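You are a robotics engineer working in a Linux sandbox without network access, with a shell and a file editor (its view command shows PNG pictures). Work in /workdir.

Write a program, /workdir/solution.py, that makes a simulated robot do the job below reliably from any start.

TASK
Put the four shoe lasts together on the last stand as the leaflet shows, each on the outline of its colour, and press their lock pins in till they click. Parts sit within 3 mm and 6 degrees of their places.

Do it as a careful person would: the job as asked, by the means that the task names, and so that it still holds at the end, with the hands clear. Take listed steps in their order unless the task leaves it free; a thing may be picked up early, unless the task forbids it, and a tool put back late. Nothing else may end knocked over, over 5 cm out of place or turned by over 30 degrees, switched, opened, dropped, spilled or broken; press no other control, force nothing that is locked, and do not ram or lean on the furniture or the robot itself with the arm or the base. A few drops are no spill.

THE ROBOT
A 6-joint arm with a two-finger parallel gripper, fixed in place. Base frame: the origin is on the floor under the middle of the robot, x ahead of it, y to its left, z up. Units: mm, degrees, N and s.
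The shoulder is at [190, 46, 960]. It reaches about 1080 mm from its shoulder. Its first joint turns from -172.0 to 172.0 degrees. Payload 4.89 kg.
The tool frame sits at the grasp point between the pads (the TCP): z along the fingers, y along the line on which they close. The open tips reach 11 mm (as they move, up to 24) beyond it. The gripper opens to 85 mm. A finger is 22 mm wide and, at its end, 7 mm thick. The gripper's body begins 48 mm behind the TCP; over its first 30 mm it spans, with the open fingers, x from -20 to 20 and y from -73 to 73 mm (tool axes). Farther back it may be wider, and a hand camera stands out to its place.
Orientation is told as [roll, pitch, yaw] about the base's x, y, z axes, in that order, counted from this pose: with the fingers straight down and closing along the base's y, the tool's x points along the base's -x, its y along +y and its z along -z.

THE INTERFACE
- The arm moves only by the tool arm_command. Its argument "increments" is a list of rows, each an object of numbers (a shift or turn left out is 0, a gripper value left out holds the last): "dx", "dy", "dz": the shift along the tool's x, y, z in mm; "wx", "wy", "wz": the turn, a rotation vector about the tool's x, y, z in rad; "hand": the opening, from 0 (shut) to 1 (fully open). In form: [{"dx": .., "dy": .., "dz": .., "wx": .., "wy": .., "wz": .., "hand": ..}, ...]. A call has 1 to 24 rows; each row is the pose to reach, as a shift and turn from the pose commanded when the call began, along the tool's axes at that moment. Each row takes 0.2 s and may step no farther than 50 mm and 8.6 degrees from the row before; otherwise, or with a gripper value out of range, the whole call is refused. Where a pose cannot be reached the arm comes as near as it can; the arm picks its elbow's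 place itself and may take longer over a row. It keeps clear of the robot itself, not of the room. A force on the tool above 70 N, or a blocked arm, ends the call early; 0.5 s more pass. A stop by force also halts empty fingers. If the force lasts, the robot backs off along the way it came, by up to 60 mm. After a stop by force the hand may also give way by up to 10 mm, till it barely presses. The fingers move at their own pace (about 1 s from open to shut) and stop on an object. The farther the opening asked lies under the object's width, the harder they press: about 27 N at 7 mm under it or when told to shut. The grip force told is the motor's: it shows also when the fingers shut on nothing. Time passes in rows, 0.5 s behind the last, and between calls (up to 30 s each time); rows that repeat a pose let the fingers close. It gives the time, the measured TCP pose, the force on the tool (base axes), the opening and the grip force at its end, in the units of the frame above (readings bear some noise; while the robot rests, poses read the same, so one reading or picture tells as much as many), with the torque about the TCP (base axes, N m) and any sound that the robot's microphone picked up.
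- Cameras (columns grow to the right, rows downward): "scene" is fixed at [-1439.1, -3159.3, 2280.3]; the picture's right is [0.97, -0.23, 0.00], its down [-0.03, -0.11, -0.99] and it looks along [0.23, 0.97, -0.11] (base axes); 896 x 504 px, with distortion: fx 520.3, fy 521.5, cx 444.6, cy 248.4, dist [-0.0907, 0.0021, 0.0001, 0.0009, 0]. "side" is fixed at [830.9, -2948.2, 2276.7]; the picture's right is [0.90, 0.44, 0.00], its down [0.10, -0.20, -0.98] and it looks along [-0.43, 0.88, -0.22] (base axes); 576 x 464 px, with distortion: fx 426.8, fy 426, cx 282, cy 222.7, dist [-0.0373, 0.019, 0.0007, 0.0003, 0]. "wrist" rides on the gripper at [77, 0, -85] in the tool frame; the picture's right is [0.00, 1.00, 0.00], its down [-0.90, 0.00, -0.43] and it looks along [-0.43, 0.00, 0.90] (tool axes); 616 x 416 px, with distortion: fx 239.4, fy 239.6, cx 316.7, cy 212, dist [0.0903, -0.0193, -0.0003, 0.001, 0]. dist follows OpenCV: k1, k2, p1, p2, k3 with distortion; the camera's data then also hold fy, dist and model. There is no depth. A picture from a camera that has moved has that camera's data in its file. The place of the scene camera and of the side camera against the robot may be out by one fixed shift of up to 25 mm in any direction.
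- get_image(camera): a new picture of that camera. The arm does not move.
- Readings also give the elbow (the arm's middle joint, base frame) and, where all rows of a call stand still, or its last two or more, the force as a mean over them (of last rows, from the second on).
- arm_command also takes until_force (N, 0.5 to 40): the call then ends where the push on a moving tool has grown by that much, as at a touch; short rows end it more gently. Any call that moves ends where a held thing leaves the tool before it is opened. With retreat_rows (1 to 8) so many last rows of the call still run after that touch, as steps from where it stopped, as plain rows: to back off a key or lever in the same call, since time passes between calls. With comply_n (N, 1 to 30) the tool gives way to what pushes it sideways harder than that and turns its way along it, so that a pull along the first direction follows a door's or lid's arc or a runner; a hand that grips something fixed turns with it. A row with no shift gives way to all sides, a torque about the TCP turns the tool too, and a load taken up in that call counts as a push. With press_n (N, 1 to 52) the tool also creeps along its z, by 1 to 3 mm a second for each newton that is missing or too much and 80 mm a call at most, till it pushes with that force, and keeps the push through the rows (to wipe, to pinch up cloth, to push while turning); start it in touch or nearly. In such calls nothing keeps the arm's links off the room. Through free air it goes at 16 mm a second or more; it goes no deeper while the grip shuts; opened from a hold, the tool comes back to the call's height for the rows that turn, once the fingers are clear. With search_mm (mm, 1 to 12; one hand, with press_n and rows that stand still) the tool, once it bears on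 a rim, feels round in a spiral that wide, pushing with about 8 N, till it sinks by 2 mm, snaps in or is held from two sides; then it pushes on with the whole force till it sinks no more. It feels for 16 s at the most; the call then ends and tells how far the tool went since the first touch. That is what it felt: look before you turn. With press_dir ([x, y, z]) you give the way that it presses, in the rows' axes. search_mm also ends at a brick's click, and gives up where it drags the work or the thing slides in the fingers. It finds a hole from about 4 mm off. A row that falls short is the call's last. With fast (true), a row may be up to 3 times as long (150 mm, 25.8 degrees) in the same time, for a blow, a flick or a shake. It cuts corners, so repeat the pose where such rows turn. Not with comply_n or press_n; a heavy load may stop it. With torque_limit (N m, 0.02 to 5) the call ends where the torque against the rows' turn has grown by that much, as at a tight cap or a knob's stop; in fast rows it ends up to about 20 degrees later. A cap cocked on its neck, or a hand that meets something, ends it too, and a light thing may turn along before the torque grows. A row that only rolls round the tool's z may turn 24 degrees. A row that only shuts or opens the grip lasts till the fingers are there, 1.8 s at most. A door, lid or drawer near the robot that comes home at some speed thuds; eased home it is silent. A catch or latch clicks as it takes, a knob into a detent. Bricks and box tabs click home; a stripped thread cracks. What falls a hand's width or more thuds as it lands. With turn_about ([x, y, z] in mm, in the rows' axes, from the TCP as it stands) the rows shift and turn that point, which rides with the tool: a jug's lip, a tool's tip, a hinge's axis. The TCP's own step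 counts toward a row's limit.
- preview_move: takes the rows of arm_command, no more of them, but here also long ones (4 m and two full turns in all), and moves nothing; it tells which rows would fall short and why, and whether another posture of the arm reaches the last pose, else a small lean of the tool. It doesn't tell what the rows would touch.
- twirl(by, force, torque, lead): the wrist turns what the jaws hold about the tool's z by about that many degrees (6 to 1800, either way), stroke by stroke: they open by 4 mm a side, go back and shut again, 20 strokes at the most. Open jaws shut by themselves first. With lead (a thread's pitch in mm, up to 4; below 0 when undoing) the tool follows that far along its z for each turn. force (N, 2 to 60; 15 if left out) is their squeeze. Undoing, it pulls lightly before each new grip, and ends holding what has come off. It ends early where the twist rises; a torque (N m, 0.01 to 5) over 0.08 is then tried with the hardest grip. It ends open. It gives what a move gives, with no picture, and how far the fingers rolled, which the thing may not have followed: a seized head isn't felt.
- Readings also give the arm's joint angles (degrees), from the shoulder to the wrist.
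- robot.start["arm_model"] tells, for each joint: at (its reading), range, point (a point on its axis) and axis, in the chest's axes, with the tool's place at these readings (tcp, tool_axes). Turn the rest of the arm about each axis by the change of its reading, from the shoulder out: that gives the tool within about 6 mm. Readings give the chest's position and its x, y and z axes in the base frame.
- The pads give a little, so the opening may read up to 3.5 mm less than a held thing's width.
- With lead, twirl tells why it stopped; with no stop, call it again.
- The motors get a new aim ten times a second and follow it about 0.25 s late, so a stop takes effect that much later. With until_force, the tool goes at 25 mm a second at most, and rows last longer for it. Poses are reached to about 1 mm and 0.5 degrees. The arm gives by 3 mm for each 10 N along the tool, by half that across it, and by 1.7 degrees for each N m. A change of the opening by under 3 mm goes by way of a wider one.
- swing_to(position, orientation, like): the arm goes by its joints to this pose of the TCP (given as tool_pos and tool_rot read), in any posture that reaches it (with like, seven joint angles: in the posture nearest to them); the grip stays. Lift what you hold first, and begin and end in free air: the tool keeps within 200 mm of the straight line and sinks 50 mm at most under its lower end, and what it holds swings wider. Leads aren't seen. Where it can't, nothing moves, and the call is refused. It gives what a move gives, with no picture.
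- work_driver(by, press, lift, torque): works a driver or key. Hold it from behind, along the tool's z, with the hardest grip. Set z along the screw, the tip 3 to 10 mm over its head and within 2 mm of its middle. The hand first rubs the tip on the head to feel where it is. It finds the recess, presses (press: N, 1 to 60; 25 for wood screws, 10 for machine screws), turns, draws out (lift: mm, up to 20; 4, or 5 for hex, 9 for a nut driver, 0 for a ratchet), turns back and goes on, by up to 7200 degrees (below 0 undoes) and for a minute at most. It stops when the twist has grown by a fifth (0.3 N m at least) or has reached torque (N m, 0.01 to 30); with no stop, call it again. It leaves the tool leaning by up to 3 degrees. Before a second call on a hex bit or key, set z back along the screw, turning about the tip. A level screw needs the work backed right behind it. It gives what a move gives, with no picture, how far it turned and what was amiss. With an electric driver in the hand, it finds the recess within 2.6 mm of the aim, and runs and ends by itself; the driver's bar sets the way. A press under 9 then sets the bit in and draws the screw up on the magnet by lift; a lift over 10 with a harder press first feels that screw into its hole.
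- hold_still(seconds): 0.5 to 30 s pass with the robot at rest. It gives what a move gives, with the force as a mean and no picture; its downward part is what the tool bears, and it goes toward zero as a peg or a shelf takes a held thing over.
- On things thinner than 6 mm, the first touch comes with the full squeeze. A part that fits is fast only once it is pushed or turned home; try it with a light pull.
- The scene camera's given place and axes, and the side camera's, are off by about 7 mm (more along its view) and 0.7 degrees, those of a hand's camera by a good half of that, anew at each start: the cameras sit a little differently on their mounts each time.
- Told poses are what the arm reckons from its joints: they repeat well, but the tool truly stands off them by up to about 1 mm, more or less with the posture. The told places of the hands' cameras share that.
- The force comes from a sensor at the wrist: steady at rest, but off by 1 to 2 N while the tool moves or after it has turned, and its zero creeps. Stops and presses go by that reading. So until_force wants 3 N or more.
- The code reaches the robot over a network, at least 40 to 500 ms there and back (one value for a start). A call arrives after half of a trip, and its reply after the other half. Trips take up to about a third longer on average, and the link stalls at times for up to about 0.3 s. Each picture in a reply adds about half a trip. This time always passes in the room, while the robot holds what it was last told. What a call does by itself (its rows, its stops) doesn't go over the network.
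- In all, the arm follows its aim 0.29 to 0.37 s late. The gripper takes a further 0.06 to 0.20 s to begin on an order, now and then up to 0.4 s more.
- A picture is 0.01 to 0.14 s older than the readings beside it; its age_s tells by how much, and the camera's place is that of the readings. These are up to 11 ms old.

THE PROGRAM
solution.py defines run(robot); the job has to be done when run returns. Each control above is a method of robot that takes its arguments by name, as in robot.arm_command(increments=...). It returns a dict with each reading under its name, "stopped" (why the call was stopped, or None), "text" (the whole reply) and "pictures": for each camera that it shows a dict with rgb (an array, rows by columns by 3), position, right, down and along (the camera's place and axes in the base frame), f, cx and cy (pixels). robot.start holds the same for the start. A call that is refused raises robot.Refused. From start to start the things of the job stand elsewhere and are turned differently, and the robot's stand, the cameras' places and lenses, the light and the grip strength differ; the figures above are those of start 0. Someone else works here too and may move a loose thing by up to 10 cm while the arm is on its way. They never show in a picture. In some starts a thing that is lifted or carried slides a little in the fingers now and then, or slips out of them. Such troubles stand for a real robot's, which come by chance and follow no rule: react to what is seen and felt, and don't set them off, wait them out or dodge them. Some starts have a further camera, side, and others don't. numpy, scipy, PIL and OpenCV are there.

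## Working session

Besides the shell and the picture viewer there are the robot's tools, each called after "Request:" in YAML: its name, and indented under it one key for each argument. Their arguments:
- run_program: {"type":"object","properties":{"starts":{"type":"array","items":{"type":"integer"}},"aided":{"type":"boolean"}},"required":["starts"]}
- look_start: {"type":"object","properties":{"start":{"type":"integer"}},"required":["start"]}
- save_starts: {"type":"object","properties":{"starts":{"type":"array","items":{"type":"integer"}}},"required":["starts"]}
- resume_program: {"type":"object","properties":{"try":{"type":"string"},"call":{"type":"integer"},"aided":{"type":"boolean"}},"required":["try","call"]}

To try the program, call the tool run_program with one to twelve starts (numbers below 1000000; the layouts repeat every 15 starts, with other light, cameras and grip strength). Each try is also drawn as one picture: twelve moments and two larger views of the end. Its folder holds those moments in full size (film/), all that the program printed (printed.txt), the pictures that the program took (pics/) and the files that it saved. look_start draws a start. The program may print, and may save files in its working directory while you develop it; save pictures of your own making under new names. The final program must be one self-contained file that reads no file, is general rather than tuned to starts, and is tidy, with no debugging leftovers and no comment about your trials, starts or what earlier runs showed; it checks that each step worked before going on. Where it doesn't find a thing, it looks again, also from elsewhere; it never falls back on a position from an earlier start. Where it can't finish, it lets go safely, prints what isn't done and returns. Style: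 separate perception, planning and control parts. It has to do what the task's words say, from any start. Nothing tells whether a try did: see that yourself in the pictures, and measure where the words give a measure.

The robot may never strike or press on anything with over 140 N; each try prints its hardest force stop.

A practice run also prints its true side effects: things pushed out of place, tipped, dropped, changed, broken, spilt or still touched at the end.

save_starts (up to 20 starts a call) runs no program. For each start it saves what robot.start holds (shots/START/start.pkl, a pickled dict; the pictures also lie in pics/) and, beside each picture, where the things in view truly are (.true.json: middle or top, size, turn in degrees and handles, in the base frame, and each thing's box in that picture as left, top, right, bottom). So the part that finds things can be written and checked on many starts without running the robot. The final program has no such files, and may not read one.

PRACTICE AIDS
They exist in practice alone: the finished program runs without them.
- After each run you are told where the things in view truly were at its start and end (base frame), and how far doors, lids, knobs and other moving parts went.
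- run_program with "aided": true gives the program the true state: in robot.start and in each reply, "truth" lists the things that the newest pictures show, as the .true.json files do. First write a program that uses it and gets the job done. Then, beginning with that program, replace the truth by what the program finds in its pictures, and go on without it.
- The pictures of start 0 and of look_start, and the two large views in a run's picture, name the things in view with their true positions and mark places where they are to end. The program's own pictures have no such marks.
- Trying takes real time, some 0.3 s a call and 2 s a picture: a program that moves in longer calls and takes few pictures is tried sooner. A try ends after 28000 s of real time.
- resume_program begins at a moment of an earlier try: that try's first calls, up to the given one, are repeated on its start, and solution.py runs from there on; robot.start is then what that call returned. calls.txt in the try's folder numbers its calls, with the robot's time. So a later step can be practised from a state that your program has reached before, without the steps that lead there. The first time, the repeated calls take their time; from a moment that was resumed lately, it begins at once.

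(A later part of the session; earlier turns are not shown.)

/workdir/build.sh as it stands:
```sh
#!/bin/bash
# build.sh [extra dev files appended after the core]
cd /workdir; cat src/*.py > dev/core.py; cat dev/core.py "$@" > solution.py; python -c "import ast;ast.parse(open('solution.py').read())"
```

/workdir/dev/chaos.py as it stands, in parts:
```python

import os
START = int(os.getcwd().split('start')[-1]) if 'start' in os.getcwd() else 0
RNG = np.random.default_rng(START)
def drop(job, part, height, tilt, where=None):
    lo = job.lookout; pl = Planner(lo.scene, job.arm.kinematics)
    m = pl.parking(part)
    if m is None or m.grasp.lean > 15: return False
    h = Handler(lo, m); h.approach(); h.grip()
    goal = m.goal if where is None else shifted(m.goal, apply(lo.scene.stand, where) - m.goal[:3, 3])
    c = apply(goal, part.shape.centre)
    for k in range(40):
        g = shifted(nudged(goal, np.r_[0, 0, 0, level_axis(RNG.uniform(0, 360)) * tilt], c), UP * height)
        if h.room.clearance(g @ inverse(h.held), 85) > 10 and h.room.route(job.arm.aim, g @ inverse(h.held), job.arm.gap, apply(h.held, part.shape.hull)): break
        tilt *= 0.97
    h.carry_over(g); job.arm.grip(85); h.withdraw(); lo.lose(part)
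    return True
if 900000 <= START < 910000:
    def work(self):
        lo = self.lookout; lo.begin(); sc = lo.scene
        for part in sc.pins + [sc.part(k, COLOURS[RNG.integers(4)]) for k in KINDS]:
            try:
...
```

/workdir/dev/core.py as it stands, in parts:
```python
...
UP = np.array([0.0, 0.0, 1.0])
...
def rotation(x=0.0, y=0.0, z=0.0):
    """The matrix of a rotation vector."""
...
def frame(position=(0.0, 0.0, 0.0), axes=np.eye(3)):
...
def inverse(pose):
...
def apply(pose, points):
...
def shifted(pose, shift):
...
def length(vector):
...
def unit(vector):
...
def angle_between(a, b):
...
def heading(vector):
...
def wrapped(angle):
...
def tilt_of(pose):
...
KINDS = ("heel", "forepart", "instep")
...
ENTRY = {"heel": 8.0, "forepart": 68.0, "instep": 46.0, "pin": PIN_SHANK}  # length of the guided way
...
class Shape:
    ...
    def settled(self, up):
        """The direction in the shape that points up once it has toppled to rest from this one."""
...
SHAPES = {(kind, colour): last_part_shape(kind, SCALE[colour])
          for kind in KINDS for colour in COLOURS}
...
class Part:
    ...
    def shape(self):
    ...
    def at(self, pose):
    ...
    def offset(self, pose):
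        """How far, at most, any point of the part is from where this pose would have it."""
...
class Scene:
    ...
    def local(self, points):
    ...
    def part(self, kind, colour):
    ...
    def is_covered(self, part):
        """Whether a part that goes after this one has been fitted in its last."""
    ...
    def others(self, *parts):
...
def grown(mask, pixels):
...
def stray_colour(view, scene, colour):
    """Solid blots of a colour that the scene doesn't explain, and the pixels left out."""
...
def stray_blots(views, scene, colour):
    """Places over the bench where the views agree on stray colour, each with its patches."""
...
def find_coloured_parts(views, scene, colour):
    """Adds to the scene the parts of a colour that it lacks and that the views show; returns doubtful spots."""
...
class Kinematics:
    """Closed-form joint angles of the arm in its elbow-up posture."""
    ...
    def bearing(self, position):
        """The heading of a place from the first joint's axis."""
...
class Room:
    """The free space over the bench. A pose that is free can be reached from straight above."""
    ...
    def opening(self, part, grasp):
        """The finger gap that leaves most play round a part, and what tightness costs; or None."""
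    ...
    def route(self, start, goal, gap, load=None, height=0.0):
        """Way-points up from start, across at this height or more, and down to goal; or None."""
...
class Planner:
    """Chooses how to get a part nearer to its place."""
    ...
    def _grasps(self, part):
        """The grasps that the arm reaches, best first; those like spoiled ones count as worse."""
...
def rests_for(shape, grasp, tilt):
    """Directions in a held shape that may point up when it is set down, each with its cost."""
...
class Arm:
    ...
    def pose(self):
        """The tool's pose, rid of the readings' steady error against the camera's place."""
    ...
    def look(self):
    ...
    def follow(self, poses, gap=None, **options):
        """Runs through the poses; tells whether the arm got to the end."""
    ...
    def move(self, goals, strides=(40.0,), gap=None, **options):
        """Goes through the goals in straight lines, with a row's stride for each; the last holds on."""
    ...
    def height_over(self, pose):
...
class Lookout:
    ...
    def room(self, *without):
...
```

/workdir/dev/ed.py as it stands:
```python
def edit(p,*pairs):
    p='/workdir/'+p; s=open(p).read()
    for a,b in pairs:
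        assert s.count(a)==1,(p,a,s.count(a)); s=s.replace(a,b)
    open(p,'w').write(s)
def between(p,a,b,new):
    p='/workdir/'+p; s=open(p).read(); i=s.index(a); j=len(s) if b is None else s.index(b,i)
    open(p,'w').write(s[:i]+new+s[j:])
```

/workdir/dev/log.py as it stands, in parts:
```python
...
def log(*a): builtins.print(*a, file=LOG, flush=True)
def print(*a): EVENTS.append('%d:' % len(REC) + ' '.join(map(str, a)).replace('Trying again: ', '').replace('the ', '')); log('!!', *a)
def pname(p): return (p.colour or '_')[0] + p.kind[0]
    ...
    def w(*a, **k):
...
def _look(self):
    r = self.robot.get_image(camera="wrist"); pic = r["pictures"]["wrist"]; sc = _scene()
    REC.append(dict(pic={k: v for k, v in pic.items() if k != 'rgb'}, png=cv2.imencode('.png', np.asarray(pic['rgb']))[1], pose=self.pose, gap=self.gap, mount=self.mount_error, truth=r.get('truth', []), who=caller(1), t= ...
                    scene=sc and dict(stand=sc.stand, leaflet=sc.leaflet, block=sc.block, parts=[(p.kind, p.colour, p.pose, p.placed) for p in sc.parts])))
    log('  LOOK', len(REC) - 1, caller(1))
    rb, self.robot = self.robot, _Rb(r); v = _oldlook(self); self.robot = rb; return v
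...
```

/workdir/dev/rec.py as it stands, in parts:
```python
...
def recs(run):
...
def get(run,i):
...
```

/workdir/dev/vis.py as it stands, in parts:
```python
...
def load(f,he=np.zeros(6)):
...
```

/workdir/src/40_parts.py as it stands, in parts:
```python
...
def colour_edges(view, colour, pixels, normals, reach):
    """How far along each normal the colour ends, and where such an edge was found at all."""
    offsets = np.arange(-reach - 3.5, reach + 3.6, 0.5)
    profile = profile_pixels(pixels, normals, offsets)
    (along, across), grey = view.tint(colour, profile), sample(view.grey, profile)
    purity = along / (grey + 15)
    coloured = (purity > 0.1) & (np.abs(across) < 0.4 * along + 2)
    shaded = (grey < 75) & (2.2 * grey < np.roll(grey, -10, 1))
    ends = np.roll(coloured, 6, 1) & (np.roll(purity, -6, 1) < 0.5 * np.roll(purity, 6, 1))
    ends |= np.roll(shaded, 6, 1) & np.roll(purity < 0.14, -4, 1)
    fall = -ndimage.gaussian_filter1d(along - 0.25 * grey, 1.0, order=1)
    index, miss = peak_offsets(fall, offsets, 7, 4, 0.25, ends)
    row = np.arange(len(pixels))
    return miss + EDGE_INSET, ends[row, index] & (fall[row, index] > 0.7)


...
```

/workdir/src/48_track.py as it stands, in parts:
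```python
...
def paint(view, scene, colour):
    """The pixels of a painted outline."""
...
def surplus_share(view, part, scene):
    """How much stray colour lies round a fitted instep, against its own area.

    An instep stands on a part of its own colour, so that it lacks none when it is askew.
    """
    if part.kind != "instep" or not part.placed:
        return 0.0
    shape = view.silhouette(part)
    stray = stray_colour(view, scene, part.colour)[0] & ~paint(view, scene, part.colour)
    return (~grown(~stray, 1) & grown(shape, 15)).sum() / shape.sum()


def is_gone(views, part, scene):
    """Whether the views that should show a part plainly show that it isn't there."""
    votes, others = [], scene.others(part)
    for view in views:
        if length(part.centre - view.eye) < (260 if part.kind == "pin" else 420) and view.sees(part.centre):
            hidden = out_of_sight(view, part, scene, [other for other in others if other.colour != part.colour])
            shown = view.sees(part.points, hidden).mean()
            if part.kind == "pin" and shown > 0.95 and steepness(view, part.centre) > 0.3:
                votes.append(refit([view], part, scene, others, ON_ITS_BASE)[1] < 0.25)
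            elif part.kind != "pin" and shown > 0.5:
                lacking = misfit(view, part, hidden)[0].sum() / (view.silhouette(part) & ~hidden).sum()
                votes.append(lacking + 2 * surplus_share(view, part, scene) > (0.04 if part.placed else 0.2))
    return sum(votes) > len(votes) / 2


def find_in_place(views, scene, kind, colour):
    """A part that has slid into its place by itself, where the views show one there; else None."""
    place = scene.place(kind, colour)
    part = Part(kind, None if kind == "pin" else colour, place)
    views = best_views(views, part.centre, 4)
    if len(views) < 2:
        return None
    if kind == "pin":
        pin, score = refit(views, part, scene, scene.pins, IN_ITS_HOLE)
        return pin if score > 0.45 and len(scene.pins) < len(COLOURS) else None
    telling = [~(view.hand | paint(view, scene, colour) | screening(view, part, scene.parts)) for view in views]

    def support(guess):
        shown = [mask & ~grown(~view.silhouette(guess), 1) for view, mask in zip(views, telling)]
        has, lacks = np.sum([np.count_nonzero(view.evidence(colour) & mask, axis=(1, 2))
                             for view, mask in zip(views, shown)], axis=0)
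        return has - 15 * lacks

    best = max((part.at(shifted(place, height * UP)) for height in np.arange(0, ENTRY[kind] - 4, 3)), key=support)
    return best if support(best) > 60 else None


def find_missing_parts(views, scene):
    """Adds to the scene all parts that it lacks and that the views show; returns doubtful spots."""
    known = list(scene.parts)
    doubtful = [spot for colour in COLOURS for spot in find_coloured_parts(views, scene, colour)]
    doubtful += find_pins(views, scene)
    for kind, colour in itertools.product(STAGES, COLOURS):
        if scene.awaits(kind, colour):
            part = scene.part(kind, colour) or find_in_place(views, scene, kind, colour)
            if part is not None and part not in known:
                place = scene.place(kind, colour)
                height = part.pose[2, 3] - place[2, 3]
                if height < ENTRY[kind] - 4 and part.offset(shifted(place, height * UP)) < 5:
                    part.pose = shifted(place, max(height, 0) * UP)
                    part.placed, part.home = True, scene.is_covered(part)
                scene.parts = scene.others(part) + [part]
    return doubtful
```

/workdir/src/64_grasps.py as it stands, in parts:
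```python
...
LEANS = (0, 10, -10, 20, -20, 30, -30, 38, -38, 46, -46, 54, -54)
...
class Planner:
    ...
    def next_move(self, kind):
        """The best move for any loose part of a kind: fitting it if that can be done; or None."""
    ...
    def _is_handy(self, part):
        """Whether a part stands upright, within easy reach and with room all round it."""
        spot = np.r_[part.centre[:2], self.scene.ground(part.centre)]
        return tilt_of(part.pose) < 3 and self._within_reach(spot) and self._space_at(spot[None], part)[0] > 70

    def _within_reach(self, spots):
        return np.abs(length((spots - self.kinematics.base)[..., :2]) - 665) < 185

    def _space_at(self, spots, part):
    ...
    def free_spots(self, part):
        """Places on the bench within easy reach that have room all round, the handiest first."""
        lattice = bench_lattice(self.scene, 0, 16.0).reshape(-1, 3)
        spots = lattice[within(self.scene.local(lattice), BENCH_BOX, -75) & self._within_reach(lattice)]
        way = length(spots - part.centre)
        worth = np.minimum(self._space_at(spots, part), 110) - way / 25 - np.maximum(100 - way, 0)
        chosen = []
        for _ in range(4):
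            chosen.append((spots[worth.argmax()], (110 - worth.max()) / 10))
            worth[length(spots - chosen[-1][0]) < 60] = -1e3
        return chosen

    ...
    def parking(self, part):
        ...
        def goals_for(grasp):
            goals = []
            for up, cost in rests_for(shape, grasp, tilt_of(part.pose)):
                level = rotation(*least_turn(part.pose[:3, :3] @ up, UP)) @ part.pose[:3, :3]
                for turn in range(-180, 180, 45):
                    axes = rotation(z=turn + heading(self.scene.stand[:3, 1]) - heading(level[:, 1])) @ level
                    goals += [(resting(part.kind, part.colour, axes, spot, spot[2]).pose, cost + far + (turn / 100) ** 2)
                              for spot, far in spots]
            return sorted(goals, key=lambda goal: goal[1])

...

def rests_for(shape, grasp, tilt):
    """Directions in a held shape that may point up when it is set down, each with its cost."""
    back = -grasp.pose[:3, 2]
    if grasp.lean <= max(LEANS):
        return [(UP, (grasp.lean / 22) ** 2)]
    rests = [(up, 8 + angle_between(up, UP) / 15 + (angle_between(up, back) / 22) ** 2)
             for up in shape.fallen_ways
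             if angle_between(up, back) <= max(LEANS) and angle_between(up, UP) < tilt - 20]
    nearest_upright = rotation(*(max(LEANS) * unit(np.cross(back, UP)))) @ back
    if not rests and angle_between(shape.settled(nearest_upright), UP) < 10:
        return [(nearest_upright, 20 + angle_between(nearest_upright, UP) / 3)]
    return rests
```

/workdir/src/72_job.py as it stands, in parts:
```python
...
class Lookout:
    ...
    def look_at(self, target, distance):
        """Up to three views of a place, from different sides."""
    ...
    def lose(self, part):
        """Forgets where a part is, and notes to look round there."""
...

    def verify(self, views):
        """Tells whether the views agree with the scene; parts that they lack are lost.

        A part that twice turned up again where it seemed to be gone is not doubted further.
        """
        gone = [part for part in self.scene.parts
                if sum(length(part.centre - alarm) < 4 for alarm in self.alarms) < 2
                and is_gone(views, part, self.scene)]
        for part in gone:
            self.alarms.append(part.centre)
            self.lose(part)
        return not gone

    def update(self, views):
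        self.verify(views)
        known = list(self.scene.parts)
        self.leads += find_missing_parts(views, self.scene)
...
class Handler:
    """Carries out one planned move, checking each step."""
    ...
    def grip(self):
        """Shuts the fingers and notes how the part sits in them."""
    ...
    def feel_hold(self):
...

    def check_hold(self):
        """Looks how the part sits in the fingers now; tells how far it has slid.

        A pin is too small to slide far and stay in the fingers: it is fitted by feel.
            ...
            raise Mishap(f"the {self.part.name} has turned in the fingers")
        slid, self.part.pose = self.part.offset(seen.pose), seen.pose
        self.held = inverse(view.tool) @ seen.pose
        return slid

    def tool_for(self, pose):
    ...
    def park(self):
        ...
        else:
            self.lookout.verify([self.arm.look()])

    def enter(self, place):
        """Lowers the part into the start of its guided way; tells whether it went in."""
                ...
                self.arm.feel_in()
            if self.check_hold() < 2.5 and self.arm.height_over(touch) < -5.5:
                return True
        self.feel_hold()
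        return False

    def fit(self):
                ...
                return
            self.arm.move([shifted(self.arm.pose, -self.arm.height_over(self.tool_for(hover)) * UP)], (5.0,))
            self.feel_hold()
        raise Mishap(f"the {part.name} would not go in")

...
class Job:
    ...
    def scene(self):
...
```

```bash
cd /workdir && export OMP_NUM_THREADS=1 && python - <<'EOF'
exec(open('dev/ed.py').read())
edit('src/40_parts.py',('coloured = (purity > 0.1)','coloured = (purity > 0.17)'))
EOF
./build.sh dev/log.py; cd dev; cat > t30.py <<'EOF'
from rec import *
def kin(n): return Kinematics(pickle.load(open(f'/workdir/shots/{n%15}/start.pkl','rb')))
if __name__=='__main__':
    v,sc=get('015_start123',99); K=kin(123); p=sc.part('heel','orange') or get('015_start123',55)[1].part('heel','orange')
    if p not in sc.parts: sc.parts.append(p)
    print(sc.local(p.centre),length((p.centre-K.base)[:2]),'up heading',wrapped(heading(p.pose[:3,2])-K.bearing(p.centre)))
    pl=Planner(sc,K,defaultdict(list)); room=Room(sc,K,[p])
    for g in pl._grasps(p): print('%.1f lean %.0f'%(g.cost,g.lean),g.pose[:3,1],room.opening(p,g),[(round(angle_between(u,UP)),round(c)) for u,c in rests_for(p.shape,g,tilt_of(p.pose))]) if g.lean<85 else 0
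    for k in KINDS: print(k,[(u.round(2),round(angle_between(u,UP))) for u in SHAPES[k,'orange'].fallen_ways])
    vs=[get('014_start107',i)[0] for i in (102,103,104)]; sc=get('014_start107',102)[1]; g=sc.part('instep','green'); sc.parts.remove(g)
    print([(sc.local(pt),[round(q.area) for q in ps]) for pt,ps in stray_blots(vs,sc,'green')]); print(find_coloured_parts(vs,sc,'green'),sc.part('instep','green'))
EOF
python t30.py
```

```text
[-146.6  485.7    5.6] 849.6248969143734 up heading 82.36405208932104
heel [(array([ 0.2, -1. , -0.1]), 96), (array([ 0.2,  1. , -0.1]), 96), (array([-1.,  0.,  0.]), 90), (array([-0.,  0., -1.]), 180)]
forepart [(array([ 0., -0., -1.]), 180)]
instep [(array([-0. , -1. , -0.2]), 105), (array([ 0.9,  0.5, -0. ]), 90), (array([ 0.9, -0.5,  0. ]), 90), (array([-0. ,  1. , -0.3]), 105), (array([ 1., -0.,  0.]), 90)]
[(array([  43.1, -169.2,    6. ]), [1421, 1222, 1162]), (array([258.4,  -2.4,   6. ]), [352]), (array([258.1, 130.7,   6. ]), [1558])]
[] Part(kind='instep', colour='green', pose=array([[ -0.8,  -0.6,   0. , 754.9],
       [  0.6,  -0.8,   0. ,  -5.6],
       [  0. ,   0. ,   1. , 774.4],
       [  0. ,   0. ,   0. ,   1. ]]), placed=False, home=False)
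```

```bash
cd /workdir && export OMP_NUM_THREADS=1 && python - <<'EOF'
exec(open('dev/ed.py').read())
edit('src/64_grasps.py',
('''        return tilt_of(part.pose) < 3 and self._within_reach(spot) and self._space_at(spot[None], part)[0] > 70

    def _within_reach(self, spots):
        return np.abs(length((spots - self.kinematics.base)[..., :2]) - 665) < 185
''','''        return tilt_of(part.pose) < 3 and self._stretch(spot) < 90 and self._space_at(spot[None], part)[0] > 70

    def _stretch(self, spots):
        """How far places lie outside the ring in which the hand can take any bearing."""
        distance = length((spots - self.kinematics.base)[..., :2])
        return np.maximum(np.maximum(distance - 760, 2 * (525 - distance)), 0)
'''),
('& self._within_reach(lattice)]','& (self._stretch(lattice) < 90)]'),
('''        worth = np.minimum(self._space_at(spots, part), 110) - way / 25 - np.maximum(100 - way, 0)
''','''        worth = np.minimum(self._space_at(spots, part), 110) - self._stretch(spots) / 3
        worth -= way / 25 + np.maximum(100 - way, 0) * (tilt_of(part.pose) < 3)
'''),
('rests_for(shape, grasp, tilt_of(part.pose)):','rests_for(shape, grasp, part.pose[2, :3]):'))
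between('src/64_grasps.py','def rests_for',None,'''def rests_for(shape, grasp, present):
    """Directions in a held shape that may point up when it is set down, each with its cost.

    Best is upright; then a rest nearer to upright than the present one; then a tilt from
    which it topples upright; last, the present direction.
    """
    back = -grasp.pose[:3, 2]
    if grasp.lean <= max(LEANS):
        return [(UP, (grasp.lean / 22) ** 2)]
    rests = [(up, 8 + angle_between(up, UP) / 15 + (angle_between(up, back) / 22) ** 2)
             for up in shape.fallen_ways
             if angle_between(up, back) <= max(LEANS) and angle_between(up, UP) < angle_between(present, UP) - 20]
    nearest_upright = rotation(*(max(LEANS) * unit(np.cross(back, UP)))) @ back
    if not rests and angle_between(shape.settled(nearest_upright), UP) < 10:
        return [(nearest_upright, 20 + angle_between(nearest_upright, UP) / 3)]
    return rests or [(present, 50)]


''')
between('src/48_track.py','    best = max((part.at(shifted(place, height','\n\ndef find_missing_parts','''    guesses = (Part(kind, colour, shifted(place, height * UP), True) for height in np.arange(0, ENTRY[kind] - 4, 3))
    return next((guess for guess in guesses if support(guess) > 60 and not is_gone(views, guess, scene)), None)
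''')
edit('src/48_track.py',
('''                    part.pose = shifted(place, max(height, 0) * UP)
                    part.placed, part.home = True, scene.is_covered(part)
                scene.parts = scene.others(part) + [part]
''','''                    part.pose, part.placed = shifted(place, max(height, 0) * UP), True
                scene.parts = scene.others(part) + [part]
    for part in scene.parts:
        part.home = part.home or part.placed and scene.is_covered(part)
'''),
('(0.04 if part.placed else 0.2)','(0.04 if part.home else 0.07 if part.placed else 0.2)'),
('''    stray = stray_colour(view, scene, part.colour)[0] & ~paint(view, scene, part.colour)
    return (~grown(~stray, 1) & grown(shape, 15)).sum() / shape.sum()''','''    stray = stray_colour(view, scene, part.colour)[0] & ~paint(view, scene, part.colour) & ~grown(shape, 2)
    return (~grown(~stray, 1) & grown(shape, 15)).sum() / shape.sum()'''))
between('src/72_job.py','    def verify(self, views):','    def update(self, views):','''    def verify(self, views):
        """Tells whether the views agree with the scene; parts that they lack are lost.

        A fitted part gets a closer look first. A part that has been doubted twice in one
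        place, and is still there, is not doubted further.
        """
        doubted = [part for part in self.scene.parts
                   if sum(length(part.centre - alarm) < 4 for alarm in self.alarms) < 2
                   and is_gone(views, part, self.scene)]
        for part in doubted:
            self.alarms.append(part.centre)
            if not part.placed or is_gone(self.look_at(part.centre, 230), part, self.scene):
                self.lose(part)
        return not doubted

''')
edit('src/72_job.py',
('''    def check_hold(self):
        """Looks how the part sits in the fingers now; tells how far it has slid.
''','''    def check_hold(self, least=0.0):
        """Looks how the part sits in the fingers now; tells how far it has slid, if by the least or more.
'''),
('''        slid, self.part.pose = self.part.offset(seen.pose), seen.pose
        self.held = inverse(view.tool) @ seen.pose
        return slid
''','''        slid = self.part.offset(seen.pose)
        if slid < least:
            return 0.0
        self.part.pose, self.held = seen.pose, inverse(view.tool) @ seen.pose
        return slid
'''),
('''            if self.check_hold() < 2.5 and self.arm.height_over(touch) < -5.5:
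                return True
        self.feel_hold()
        return False
''','''            if not self.check_hold(least=4.5) and self.arm.height_over(touch) < -5.5:
                return True
        return False

    def back_out(self, hover):
        """Sets the part straight, so that it is not wedged in another, and lifts it."""
        self.feel_hold()
        straight = frame(self.part.pose[:3, 3], hover[:3, :3])
        self.arm.move([self.tool_for(straight)], (2.0,), until_force=8)
        self.arm.move([shifted(self.arm.pose, -self.arm.height_over(self.tool_for(hover)) * UP)], (5.0,))
        self.feel_hold()
'''),
('''            self.arm.move([shifted(self.arm.pose, -self.arm.height_over(self.tool_for(hover)) * UP)], (5.0,))
            self.feel_hold()
        raise''','''            self.back_out(hover)
        raise'''),
('''                self.lookout.verify([self.arm.look()])
                return
''','''                self.lookout.trust_anew(part)
                self.lookout.verify([self.arm.look()])
                return
'''),
('''    def update(self, views):
''','''    def trust_anew(self, part):
        """Forgets earlier doubts about the place that a part has just taken."""
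        self.alarms = [alarm for alarm in self.alarms if length(part.centre - alarm) >= 4]

    def update(self, views):
'''))
edit('dev/log.py',("(p.kind, p.colour, p.pose, p.placed)","(p.kind, p.colour, p.pose, p.placed, p.home)"))
open('dev/chaos.py','w').write('''

import os
START = int(os.getcwd().split('start')[-1]) if 'start' in os.getcwd() else 0
RNG = np.random.default_rng(START); DROPPED = defaultdict(int)
_carry = Handler.carry
def _slip(self, tool, sag=0.0):
    kind = self.part.kind
    if not sag and DROPPED[kind] < (3 if kind == 'pin' else 2) and RNG.random() < (0.6 if kind == 'pin' else 0.35):
        way = self.room.route(self.arm.pose, tool, self.arm.gap, apply(self.held, self.part.shape.hull))
        if way:
            poses = [self.arm.pose]
            for g in way: poses += self.arm.kinematics.between(poses[-1], g, 25)
            if len(poses) > 8:
                k = RNG.integers(1, len(poses)); DROPPED[kind] += 1
                self.arm.follow(poses[1:k + 1]); self.arm.grip(self.arm.gap + 7); log('CHAOS', pname(self.part), self.scene.local(self.arm.pose[:3, 3]))
                self.arm.move([shifted(self.arm.pose, 45 * UP)]); self.arm.grip(0)
    return _carry(self, tool, sag)
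if 900000 <= START < 910000: Handler.carry = _slip
''')
EOF
./build.sh dev/log.py dev/chaos.py; cd dev; python - <<'EOF'
from t30 import *
v,sc=get('015_start123',99); K=kin(123); p=sc.part('heel','orange') or get('015_start123',55)[1].part('heel','orange')
if p not in sc.parts: sc.parts.append(p)
for k in range(3):
    t=time.time(); m=Planner(sc,K,defaultdict(list)).next_move('heel'); print(m.action,'%.0f'%m.grasp.lean,'%.1f'%m.cost,sc.local(m.goal[:3,3]),tilt_of(m.goal),'%.1fs'%(time.time()-t)); p.pose=m.goal
EOF
(python t15.py 0 1 2 3 4 5 6 7 > /tmp/a.txt & python t15.py 8 9 10 11 12 13 14 > /tmp/b.txt; wait; cat /tmp/a.txt /tmp/b.txt)
```

```text
park 103 54.8 [202.8 457.5  12.1] 92.59669030793367 1.1s
park 47 12.0 [189.6 468.4 -12. ] 0.0 1.6s
fit 0 0.4 [  0. 132.   0.] 0.0 0.0s
0 9s oi:park c9 l19 ax90
1 7s  p:fit c2 l9
2 7s yf:rake c-5 l14 ax88 op0
3 9s bi:fit c2 l9
4 8s oh:fit c1 l9 | yf:park c10 l38 | yi:park c2 | oi:park c17 l37 ax36
5 8s 
6 7s gf:fit c4 op10 | bf:park c6 l29
7 7s yh:fit c6 l29 | yi:park c10 l38
8 10s yi:park c12 l29 ax63
9 7s oi:fit c3 l9
10 8s yh:fit c6 l29 | yi:park c12 l38 | oi:park c14 l45
11 9s yh:fit c3 l19 | gf:fit c3 op6 | yi:fit c3 l9 | bi:fit c3 l9 | oi:park c10 l38
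12 9s gf:rake c-6 l39 ax85 op0 |  p:fit c1 2+0s
13 8s yh:fit c2 l9 |  p:park c2 | yf:fit c3 l9 | gi:park c10 l19 ax63 | oi:park c12 l29 ax36
14 7s gf:fit c1 l9 | oi:fit c9 l29
```

Request:
run_program:
  starts: [900017,900018,900022,900026]
  aided: true

```text
start 900017: the program ran to its end; ended at 4162 s after 1457 calls; force stops 0; side effects: sl pin on the floor; picture: runs/016_start900017/film.png
truly, at the start (base frame, mm): green last heel middle [885.0, -8.0, 774.0], turned -32.0 degrees; green last forepart middle [620.0, -388.0, 751.0], turned -9.0 degrees; green instep block middle [583.0, 297.0, 763.0], turned 159.0 degrees; yellow last heel middle [740.0, -374.0, 774.0], turned 165.0 degrees; yellow last forepart middle [973.0, 200.0, 751.0], turned -76.0 degrees; yellow instep block middle [875.0, -203.0, 763.0], turned 106.0 degrees; blue last heel middle [818.0, 225.0, 774.0], turned 72.0 degrees; blue last forepart middle [570.0, -539.0, 751.0], turned 151.0 degrees; blue instep block middle [704.0, 264.0, 763.0], turned 77.0 degrees; orange last heel middle [850.0, -118.0, 774.0], turned 13.0 degrees; orange last forepart middle [627.0, 104.0, 751.0], turned -16.0 degrees; orange instep block middle [724.0, -635.0, 763.0], turned -67.0 degrees; lock pin middle [801.0, 95.0, 755.0], turned -49.0 degrees; lock pin middle [523.0, -453.0, 755.0], turned 134.0 degrees; lock pin middle [520.0, -164.0, 755.0], turned -179.0 degrees; lock pin middle [671.0, -327.0, 755.0], turned -173.0 degrees
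truly, at the end (base frame, mm): green last heel middle [785.0, -3.0, 786.0], turned 179.0 degrees; green last forepart middle [721.0, -2.0, 763.0], turned 179.0 degrees; green instep block middle [735.0, -3.0, 797.0], turned 180.0 degrees; yellow last heel middle [787.0, -91.0, 786.0], turned 179.0 degrees; yellow last forepart middle [719.0, -89.0, 763.0], turned 179.0 degrees; yellow instep block middle [734.0, -91.0, 797.0], turned 180.0 degrees; blue last heel middle [787.0, -179.0, 786.0], turned -180.0 degrees; blue last forepart middle [716.0, -180.0, 763.0], turned -179.0 degrees; blue instep block middle [731.0, -178.0, 797.0], turned 179.0 degrees; orange last heel middle [788.0, -267.0, 786.0], turned 180.0 degrees; orange last forepart middle [713.0, -267.0, 763.0], turned 180.0 degrees; orange instep block middle [729.0, -267.0, 797.0], turned 180.0 degrees; lock pin middle [782.0, -3.0, 815.0], turned -47.0 degrees; lock pin middle [782.0, -179.0, 815.0], turned 130.0 degrees; lock pin middle [782.0, -267.0, 815.0], turned -84.0 degrees; pin block middle [570.0, -135.0, 749.0], turned -90.0 degrees
placed 15 clicks 3 looks 545 t 4161.6 cpu 1155 | lose _p TRUE-me [134. |366:something has been mov|373:lose _p TRUE-me [229.7|373:something has been mov|396:lose _p TRUE-me [160.6|396:something has been mov|424:lose _p TRUE-me [-1.9 |424:something has been mov|465:lose _p TRUE-me [161.8|465:something has been mov|475:lose _p TRUE-me [194.5|475:lock pin is not as it |491:lose _p TRUE-me [189.4|491:something has been mov|545:Not done, as a pin is

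start 900018: the program ran to its end; ended at 2382 s after 951 calls; force stops 0; side effects: none; picture: runs/016_start900018/film.png
truly, at the start (base frame, mm): green last heel middle [768.0, 50.0, 774.0], turned 12.0 degrees; green last forepart middle [339.0, -637.0, 751.0], turned -87.0 degrees; green instep block middle [864.0, -111.0, 763.0], turned -65.0 degrees; yellow last heel middle [536.0, -741.0, 774.0], turned -130.0 degrees; yellow last forepart middle [588.0, -59.0, 751.0], turned -148.0 degrees; yellow instep block middle [578.0, -661.0, 763.0], turned 150.0 degrees; blue last heel middle [895.0, -2.0, 774.0], turned -177.0 degrees; blue last forepart middle [278.0, -475.0, 751.0], turned 54.0 degrees; blue instep block middle [991.0, -122.0, 763.0], turned 52.0 degrees; orange last heel middle [438.0, -579.0, 774.0], turned -95.0 degrees; orange last forepart middle [734.0, -130.0, 751.0], turned -69.0 degrees; orange instep block middle [214.0, -684.0, 763.0], turned -127.0 degrees; lock pin middle [309.0, -334.0, 755.0], turned 50.0 degrees; lock pin middle [388.0, -196.0, 755.0], turned -37.0 degrees; lock pin middle [331.0, -398.0, 755.0], turned 36.0 degrees; pin block middle [449.0, -216.0, 749.0], turned -135.0 degrees
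truly, at the end (base frame, mm): green last heel middle [695.0, -275.0, 786.0], turned 135.0 degrees; green last forepart middle [650.0, -229.0, 763.0], turned 135.0 degrees; green instep block middle [660.0, -239.0, 797.0], turned 135.0 degrees; yellow last heel middle [633.0, -338.0, 786.0], turned 135.0 degrees; yellow last forepart middle [585.0, -290.0, 763.0], turned 135.0 degrees; yellow instep block middle [595.0, -300.0, 797.0], turned 135.0 degrees; blue last heel middle [571.0, -401.0, 786.0], turned 135.0 degrees; blue last forepart middle [520.0, -350.0, 763.0], turned 135.0 degrees; blue instep block middle [531.0, -361.0, 797.0], turned 135.0 degrees; orange last heel middle [510.0, -464.0, 786.0], turned 135.0 degrees; orange last forepart middle [457.0, -411.0, 763.0], turned 135.0 degrees; orange instep block middle [468.0, -423.0, 797.0], turned 135.0 degrees; lock pin middle [567.0, -397.0, 815.0], turned -140.0 degrees; lock pin middle [693.0, -272.0, 815.0], turned 120.0 degrees; lock pin middle [506.0, -459.0, 815.0], turned 127.0 degrees; lock pin middle [630.0, -334.0, 815.0], turned -10.0 degrees
placed 16 clicks 4 looks 295 t 2381.8 cpu 411 | lock pin slipped out o|147:lose _p TRUE-me [-103.|147:something has been mov|184:lose _p TRUE-me [ 63.1|184:lock pin slipped out o|197:lose _p TRUE-me [-21.2|197:something has been mov|256:lose _p TRUE-me [ 57. |263:lose _p TRUE-me [ 0.8 |263:grip on lock pin is no|270:lose _p TRUE-me [ 0.3 |270:grip on lock pin is no|277:lose _p TRUE-me [11.5 |284:lose _p TRUE-me [-10. |295:Done: four lasts are t

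start 900022: the program ran to its end; ended at 4106 s after 1701 calls; force stops 0; side effects: none; picture: runs/016_start900022/film.png
truly, at the start (base frame, mm): green last heel middle [564.0, 200.0, 774.0], turned -74.0 degrees; green last forepart middle [571.0, -329.0, 751.0], turned -115.0 degrees; green instep block middle [960.0, 125.0, 763.0], turned -50.0 degrees; yellow last heel middle [941.0, -480.0, 774.0], turned -106.0 degrees; yellow last forepart middle [614.0, 357.0, 751.0], turned 41.0 degrees; yellow instep block middle [888.0, -583.0, 763.0], turned -82.0 degrees; blue last heel middle [801.0, 114.0, 774.0], turned -7.0 degrees; blue last forepart middle [655.0, -575.0, 751.0], turned -26.0 degrees; blue instep block middle [768.0, 317.0, 763.0], turned 122.0 degrees; orange last heel middle [706.0, -398.0, 774.0], turned 23.0 degrees; orange last forepart middle [584.0, 66.0, 751.0], turned 125.0 degrees; orange instep block middle [796.0, -502.0, 763.0], turned -9.0 degrees; lock pin middle [617.0, -138.0, 755.0], turned -176.0 degrees; lock pin middle [831.0, -396.0, 755.0], turned -93.0 degrees; pin block middle [570.0, -135.0, 749.0], turned -90.0 degrees
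truly, at the end (base frame, mm): green last heel middle [609.0, -521.0, 774.0], turned 180.0 degrees; green last forepart middle [722.0, -6.0, 763.0], turned -178.0 degrees; green instep block middle [735.0, -4.0, 797.0], turned -179.0 degrees; yellow last heel middle [787.0, -91.0, 786.0], turned 178.0 degrees; yellow last forepart middle [719.0, -86.0, 763.0], turned 175.0 degrees; yellow instep block middle [733.0, -89.0, 797.0], turned 178.0 degrees; blue last heel middle [787.0, -179.0, 786.0], turned -180.0 degrees; blue last forepart middle [716.0, -180.0, 763.0], turned -180.0 degrees; blue instep block middle [731.0, -179.0, 797.0], turned 180.0 degrees; orange last heel middle [789.0, -267.0, 786.0], turned 179.0 degrees; orange last forepart middle [713.0, -268.0, 763.0], turned -180.0 degrees; orange instep block middle [730.0, -267.0, 797.0], turned 180.0 degrees; lock pin middle [605.0, -521.0, 808.0], turned 117.0 degrees; filter hood middle [675.0, -770.0, 751.0], turned 0.0 degrees; lamp module middle [695.0, -850.0, 751.0], turned 90.0 degrees; pin block middle [570.0, -135.0, 749.0], turned -90.0 degrees
placed 14 clicks 3 looks 534 t 4105.8 cpu 463 | slid gh None TRUE-me [|411:lose gh TRUE-me [  2.4|411:green heel has turned |424:lose gh TRUE-me [ 0.2 |424:something has been mov|428:lose gh TRUE-me [ 0.2 |428:something has been mov|434:slid gh [-1.3 -2.  -5.|437:lose gh TRUE-me [ 17.6|437:green heel is not as i|450:slid gh [ 0.3  1.5 -7.|451:slid gh None TRUE-me [|451:lose gh TRUE-me [ 0.3 |451:green heel has turned |534:Not done, as too many

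start 900026: the program ran to its end; ended at 3118 s after 1029 calls; force stops 0; side effects: none; picture: runs/016_start900026/film.png
truly, at the start (base frame, mm): green last heel middle [915.0, 131.0, 774.0], turned -64.0 degrees; green last forepart middle [907.0, -127.0, 751.0], turned 77.0 degrees; green instep block middle [657.0, 30.0, 763.0], turned -37.0 degrees; yellow last heel middle [909.0, -445.0, 774.0], turned 112.0 degrees; yellow last forepart middle [641.0, 321.0, 751.0], turned -151.0 degrees; yellow instep block middle [755.0, -591.0, 763.0], turned 173.0 degrees; blue last heel middle [888.0, 54.0, 774.0], turned -69.0 degrees; blue last forepart middle [702.0, -463.0, 751.0], turned 150.0 degrees; blue instep block middle [938.0, 225.0, 763.0], turned -97.0 degrees; orange last heel middle [828.0, -423.0, 774.0], turned 13.0 degrees; orange last forepart middle [739.0, 171.0, 751.0], turned -153.0 degrees; orange instep block middle [961.0, -564.0, 763.0], turned -47.0 degrees; lock pin middle [613.0, 144.0, 755.0], turned 26.0 degrees; lock pin middle [578.0, 71.0, 755.0], turned -159.0 degrees; lock pin middle [736.0, -351.0, 755.0], turned -178.0 degrees; lock pin middle [655.0, -186.0, 755.0], turned -31.0 degrees
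truly, at the end (base frame, mm): green last heel middle [836.0, -3.0, 786.0], turned -180.0 degrees; green last forepart middle [772.0, -4.0, 763.0], turned -180.0 degrees; green instep block middle [787.0, -3.0, 797.0], turned 180.0 degrees; yellow last heel middle [836.0, -91.0, 786.0], turned 180.0 degrees; yellow last forepart middle [769.0, -91.0, 763.0], turned 179.0 degrees; yellow instep block middle [783.0, -91.0, 797.0], turned 180.0 degrees; blue last heel middle [838.0, -179.0, 786.0], turned 180.0 degrees; blue last forepart middle [766.0, -179.0, 763.0], turned -180.0 degrees; blue instep block middle [782.0, -179.0, 797.0], turned 180.0 degrees; orange last heel middle [838.0, -267.0, 786.0], turned -180.0 degrees; orange last forepart middle [763.0, -268.0, 763.0], turned -180.0 degrees; orange instep block middle [779.0, -267.0, 797.0], turned 180.0 degrees; lock pin middle [832.0, -91.0, 815.0], turned 112.0 degrees; lock pin middle [832.0, -267.0, 815.0], turned -38.0 degrees; lock pin middle [832.0, -179.0, 829.0], turned -29.0 degrees; pin block middle [620.0, -135.0, 749.0], turned -90.0 degrees
placed 15 clicks 3 looks 373 t 3117.8 cpu 919 | lose _p TRUE-me [11.3 |131:something has been mov|161:lose bh TRUE-me [ 0.4 |167:lose bh TRUE-me [ 0.4 |168:lose _p TRUE-me [-212.|168:lock pin slipped out o|178:lose _p TRUE-me [ -32.|178:something has been mov|268:lose _p TRUE-me [-2.2 |268:something has been mov|295:lose _p TRUE-me [  24.|295:something has been mov|320:lose _p TRUE-me [-50.5|320:something has been mov|373:Not done, as a pin is
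```

```bash
cd /workdir/dev && cat > ev.py <<'EOF'
import sys,re,glob
f=sorted(glob.glob(f'/workdir/runs/*start{sys.argv[1]}/log.txt'))[-1]; lo=int(sys.argv[2]) if len(sys.argv)>2 else 0; hi=int(sys.argv[3]) if len(sys.argv)>3 else 9999
look=0; out=[]
def nums(s): return ','.join('%d'%round(float(x)) for x in re.findall(r'-?[\d.]+',s))
for l in open(f):
    l=l.strip(); w=l.split(); s=None
    if l.startswith('LOOK'): look=int(w[1])
    elif l.startswith('MOVE'):
        t=int(re.search(r'tilt (\d+)',l)[1]); s='\n'*(len(''.join(out).split('\n')[-1])>120)+'%d:%s %s'%(look,w[1].upper(),w[2])+('(%s t%d l%s)'%(nums(re.search(r'\[.*?\]',l)[0]),t,re.search(r'lean (\d+)',l)[1]) if t or w[1]!='fit' or w[2]=='_p' else '')
    elif l.startswith('CHAOS'): s='DROP@'+nums(l[9:])
    elif l.startswith('PRESS'): s='press %s %s'%(w[1],w[3])
    elif l.startswith('UPDATE'): s='%d:U%s'%(look,w[2])+''.join(' '+x for x in w[3:] if '/' in x)
    elif l.startswith('!! lose'): m=re.search(r'\[(.*?)\].*tilt (\S+)',l); s='lose %s'%w[2]+('[%s t%s]'%(nums(m[1]),m[2]) if m else '')
    elif l.startswith('!! slid'): s='slid'+' None'*('None' in l)
    elif l.startswith('!!'): s='"'+' '.join(w[1:][-3:])[:40]+'"'
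    if s and lo<=look<=hi: out.append(s+' ')
print(''.join(out))
EOF
python ev.py 900017 0 330; echo; python ev.py 900018
```

```text
14:U16 14:FIT yh 19:FIT gh 24:FIT bh 29:FIT oh DROP@-55,60,141 lose oh[63,149,-41 t0/0] "of the fingers." lose yi[20,-3,0 t0/0] 37:U16 oh/91 
37:PARK oh(-91,145,6 t91 l91) lose oh[0,0,22 t91/91] 46:U16 oh/92 46:PARK oh(-64,-350,4 t92 l72) lose oh[0,0,21 t19/18] 52:U16 
52:FIT oh 60:U16 60:FIT bf DROP@116,90,102 lose bf[-86,-360,-100 t0/0] "of the fingers." 68:U16 bf/3 68:FIT of DROP@141,-240,35 lose of[-26,372,-101 t0/0] "of the fingers." 73:U15 bf/3 77:U16 bf/3 
77:FIT gf 82:FIT of slid 87:FIT bf(142,88,14 t3 l3) "has been moved." 91:FIT bf(142,88,14 t3 l3) 96:RAKE yf(-208,-338,-2 t0 l15) lose yf[117,26,0 t0/0] 100:U16 
100:FIT yf 108:U16 108:FIT gi "feel" slid 115:FIT yi DROP@19,-11,113 lose yi[222,-114,-101 t0/0] "of the fingers." 120:U16 
120:FIT bi DROP@64,-385,72 lose bi[33,442,-102 t0/0] "of the fingers." 125:U15 134:U16 134:FIT oi 139:FIT bi 144:FIT yi 152:U16 
152:FIT _p(93,192,10 t0 l0) DROP@93,192,59 lose _p[-111,-60,-101 t0/0] "of the fingers." 156:U16 156:FIT _p(-36,-229,10 t0 l0) press _p -0.8 
158:FIT _p(241,317,10 t0 l0) DROP@242,318,74 lose _p[-111,-60,-101 t0/0] "of the fingers." 162:U16 162:FIT _p(160,114,28 t0 l0) lose _p[66,-79,-19 t0/0] "has been moved." 169:U15 172:U16 
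172:FIT _p(242,318,10 t0 l0) DROP@241,318,95 lose _p[-110,-62,-102 t0/0] "of the fingers." 176:U15 179:U15 182:U15 185:U15 194:U15 197:U15 200:U16 
200:FIT _p(92,191,10 t0 l0) press _p -0.6 202:FIT _p(244,28,10 t0 l0) lose _p[-6,-25,-1 t0/0] "has been moved." 206:U15 209:U15 212:U15 215:U15 219:U15 222:U15 225:U15 228:U16 
228:FIT _p(240,0,10 t0 l0) lose _p[-4,-30,-1 t0/0] "has been moved." 232:U15 235:U15 238:U15 241:U15 250:U15 253:U15 256:U15 259:U15 262:U15 
262:FIT _p(244,28,10 t0 l0) press _p -0.6 273:U15 276:U15 279:U15 282:U15 285:U15 289:U16 289:FIT _p(-50,149,10 t0 l10) lose _p[-32,17,59 t0/0] "has been moved." 293:U15 296:U15 299:U16 
299:FIT _p(144,101,10 t0 l0) lose _p[161,-32,59 t0/0] "has been moved." 303:U15 306:U15 309:U15 312:U15 321:U15 324:U16 324:FIT _p(-19,182,10 t0 l0) lose _p[-2,50,59 t0/0] "has been moved." 328:U15 

14:U16 14:FIT yh 19:FIT oh lose oh[-1,-1,0 t0/0] "the orange heel." 23:U16 23:FIT gh DROP@126,-365,82 lose gh[74,325,-41 t0/0] "of the fingers." 28:U16 
28:FIT bh 33:FIT oh DROP@-58,262,70 lose oh[-96,-162,-40 t0/0] "of the fingers." 38:U16 38:FIT gh 43:FIT oh 51:U16 51:FIT bf 
56:FIT yf 61:FIT of 66:FIT gf 74:U16 74:FIT yi 79:FIT gi DROP@32,-252,76 lose gi[247,86,-100 t0/0] "of the fingers." 87:U16 gi/10 
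87:FIT oi DROP@60,273,82 lose oi[-213,-305,-100 t0/0] "of the fingers." 92:U16 gi/10 92:FIT oi 97:FIT bi 102:FIT gi(34,-236,6 t10 l0) 110:U16 
110:FIT _p(150,-21,10 t0 l0) press _p -0.3 112:FIT _p(251,30,10 t0 l0) DROP@178,34,119 lose _p[-117,180,-107 t0/0] "of the fingers." 116:U16 
116:FIT _p(209,182,10 t0 l0) DROP@5,137,134 lose _p[-174,60,-100 t0/0] "of the fingers." 120:U15 126:U15 132:U15 135:U15 142:U15 145:U16 
145:FIT _p(163,-114,28 t0 l0) lose _p[-104,-59,-25 t0/0] "has been moved." 149:U15 152:U15 155:U15 158:U15 167:U15 170:U15 173:U15 176:U15 182:U16 
182:FIT _p(177,34,28 t0 l0) DROP@80,38,133 lose _p[63,62,-40 t0/0] "of the fingers." 186:U15 189:U15 195:U16 _p/65 195:FIT _p(149,213,10 t0 l0) lose _p[-21,7,-1 t0/0] "has been moved." 199:U15 _p/65 205:U15 _p/65 208:U15 _p/65 214:U15 _p/65 223:U15 _p/65 226:U15 _p/65 229:U15 _p/65 232:U15 _p/65 235:U15 _p/65 
235:FIT _p(149,213,10 t0 l0) press _p -0.3 237:PARK _p(164,-85,0 t66 l33) 239:FIT _p(176,-286,10 t0 l0) press _p -0.6 248:U15 254:U16 _p/178 
254:PARK _p(-70,14,-4 t178 l178) lose _p[57,167,59 t0/178] 261:U16 _p/179 261:PARK _p(-96,290,-3 t179 l141) lose _p[1,-1,-1 t180/179] "not as planned." 268:U16 _p/177 
268:PARK _p(-102,282,-3 t178 l140) lose _p[0,0,-1 t180/178] "not as planned." 275:U16 _p/178 275:PARK _p(-110,279,-4 t178 l125) lose _p[12,3,2 t180/90] 282:U16 _p/90 
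282:PARK _p(-111,287,0 t90 l80) lose _p[-10,6,3 t90/69] 289:U16 _p/66 289:FIT _p(-112,291,0 t67 l21) press _p -0.5 294:U16 "pins have clicked." 
```

```bash
cd /workdir/dev && export OMP_NUM_THREADS=1 && cat > tr.py <<'EOF'
from rec import *
run,name=sys.argv[1:3]; R=recs(run); sc=get(run,20)[1]; seen=[]
lo=int(sys.argv[3]) if len(sys.argv)>3 else 0; hi=int(sys.argv[4]) if len(sys.argv)>4 else 9999
for i,r in enumerate(R):
    if lo<=i<=hi:
      for t in r['truth']:
        if name in t['name']:
            c=sc.local(np.array(t['centre']))
            for s in seen:
                if length(s[0]-c)<3 and abs(s[1]-t['tilt'])<5: s[2].append(i); break
            else: seen.append((c,t['tilt'],[i]))
print('; '.join('%d,%d,%d t%d @%d-%d(%d)'%(*c,t,l[0],l[-1],len(l)) for c,t,l in seen))
EOF
for r in 900017 900018 900026; do python tr.py $r "lock pin"; done; python ev.py 900026 100 200; python ev.py 900022 0 200
```

```text
-36,-229,2 t0 @0-157(158); 241,318,2 t0 @0-173(174); 244,29,2 t0 @0-263(264); 93,192,2 t0 @0-201(202); -17,-131,67 t1 @158-158(1); -17,-131,62 t0 @159-544(386); 627,418,-737 t180 @174-544(371); -17,132,67 t0 @202-202(1); -17,132,62 t0 @203-544(342); -17,44,67 t1 @264-264(1); -17,44,62 t0 @265-544(280)
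150,-20,2 t0 @0-111(62); 148,212,2 t0 @2-236(123); 251,29,2 t0 @3-113(32); 209,183,2 t0 @6-117(38); -16,-43,67 t0 @112-112(1); 177,34,20 t0 @114-183(44); -17,-44,62 t0 @114-294(94); 5,137,82 t0 @118-236(74); 164,-78,-3 t67 @184-238(33); -70,14,2 t180 @237-255(13); -18,132,67 t1 @237-237(1); -18,132,62 t0 @238-294(40); 174,-284,2 t0 @239-240(2); -17,-132,66 t0 @241-241(1); -17,-132,62 t0 @242-294(18); -96,290,2 t180 @256-262(7); -101,281,2 t180 @263-269(7); -110,279,2 t180 @270-276(7); -104,287,0 t90 @277-283(7); -115,286,-3 t68 @284-290(7); -17,45,66 t1 @291-291(1); -17,45,62 t0 @292-294(3)
201,-279,2 t0 @0-167(63); 236,-206,2 t0 @0-213(87); 79,215,2 t0 @0-113(57); 160,50,2 t0 @0-100(48); -16,44,76 t1 @101-372(160); 102,227,-3 t67 @114-215(56); 128,-230,2 t0 @168-211(33); -17,-131,67 t0 @212-212(1); -17,-131,62 t0 @214-369(94); -17,-43,66 t0 @214-214(1); -15,132,67 t1 @216-216(1); -17,-43,62 t0 @217-372(102); -16,132,62 t0 @217-372(89)
DROP@-17,44,134 lose _p[-176,-7,-100 t0/0] "of the fingers." 103:U15 106:U15 109:U15 112:U16 112:FIT _p(79,216,10 t0 l0) DROP@79,216,84 lose _p[-96,-84,-101 t0/0] "of the fingers." 116:U15 122:U16 _p/67 
122:FIT _p(201,-278,10 t0 l0) lose _p[20,28,-1 t0/0] "has been moved." 126:U15 _p/67 129:U16 _p/67 129:FIT _p(201,-278,10 t0 l0) lose _p[11,29,-1 t0/0] "has been moved." 136:U15 _p/67 139:U15 _p/67 142:U15 _p/67 145:U15 _p/67 148:U15 _p/67 151:U15 _p/67 154:U15 _p/67 lose bh[0,0,0 t0/0] 160:U15 _p/67 lose bh[0,0,0 t0/0] 166:U15 _p/67 
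166:FIT _p(201,-278,10 t0 l0) DROP@129,-230,121 lose _p[-212,-132,-107 t0/0] "of the fingers." 170:U15 _p/67 176:U16 _p/67 
176:FIT _p(162,-113,28 t0 l0) lose _p[-33,-113,-25 t0/0] "has been moved." 180:U15 _p/67 183:U15 _p/67 186:U15 _p/67 189:U15 _p/67 198:U15 _p/67 
14:U16 14:FIT gh 19:FIT bh 24:FIT oh "feel" 29:FIT yh lose yh[16,-43,-97 t0/2] "of the fingers." 37:U16 yh/91 37:PARK yh(-118,328,3 t92 l46) 
41:FIT yh DROP@-26,-137,141 lose yh[14,259,-40 t0/0] "of the fingers." 49:U16 yh/92 49:PARK yh(-89,-196,3 t92 l92) lose yh[-2,2,22 t92/92] 58:U16 yh/92 
58:PARK yh(-31,-302,3 t92 l72) DROP@-25,-314,68 lose yh[-2,3,-44 t92/18] "of the fingers." 66:U16 yh/91 66:PARK yh(-58,-275,3 t92 l72) lose yh[0,2,23 t17/18] 72:U16 
72:FIT yh "feel" slid 80:U16 80:FIT of DROP@129,38,88 lose of[-68,334,-99 t0/0] "of the fingers." 88:U16 of/170 88:FIT gf 
93:FIT bf slid 99:FIT yf 104:PARK of(112,118,12 t171 l176) DROP@159,-174,68 lose of[57,-404,-14 t171/171] "of the fingers." 112:U16 of/170 
112:PARK of(169,-186,0 t170 l122) slid lose of[-1,1,24 t69/68] 118:U16 118:FIT of 126:U16 126:FIT bi 131:FIT gi DROP@78,-130,112 lose gi[286,131,-100 t0/0] "of the fingers." 139:U16 gi/101 
139:FIT oi 144:PARK yi(-122,435,3 t0 l38) 148:FIT yi 153:PARK gi(97,-314,5 t102 l48) lose gi[11,3,-3 t108/102] "not as planned." 161:U16 gi/100 
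161:PARK gi(85,-309,4 t100 l54) lose gi[6,2,-14 t110/100] "of the fingers." 169:U16 gi/101 169:PARK gi(65,-297,5 t102 l48) lose gi[3,1,-21 t108/103] "of the fingers." 177:U16 gi/101 
177:PARK gi(55,-280,4 t101 l47) DROP@95,-304,36 lose gi[10,-7,-33 t108/0] "of the fingers." 185:U16 gi/101 185:PARK gi(53,-260,4 t101 l47) lose gi[-2,-3,-11 t110/101] "of the fingers." 193:U16 gi/100 
193:PARK gi(62,-238,4 t101 l47) lose gi[-4,-1,-13 t108/101] "of the fingers." 
```

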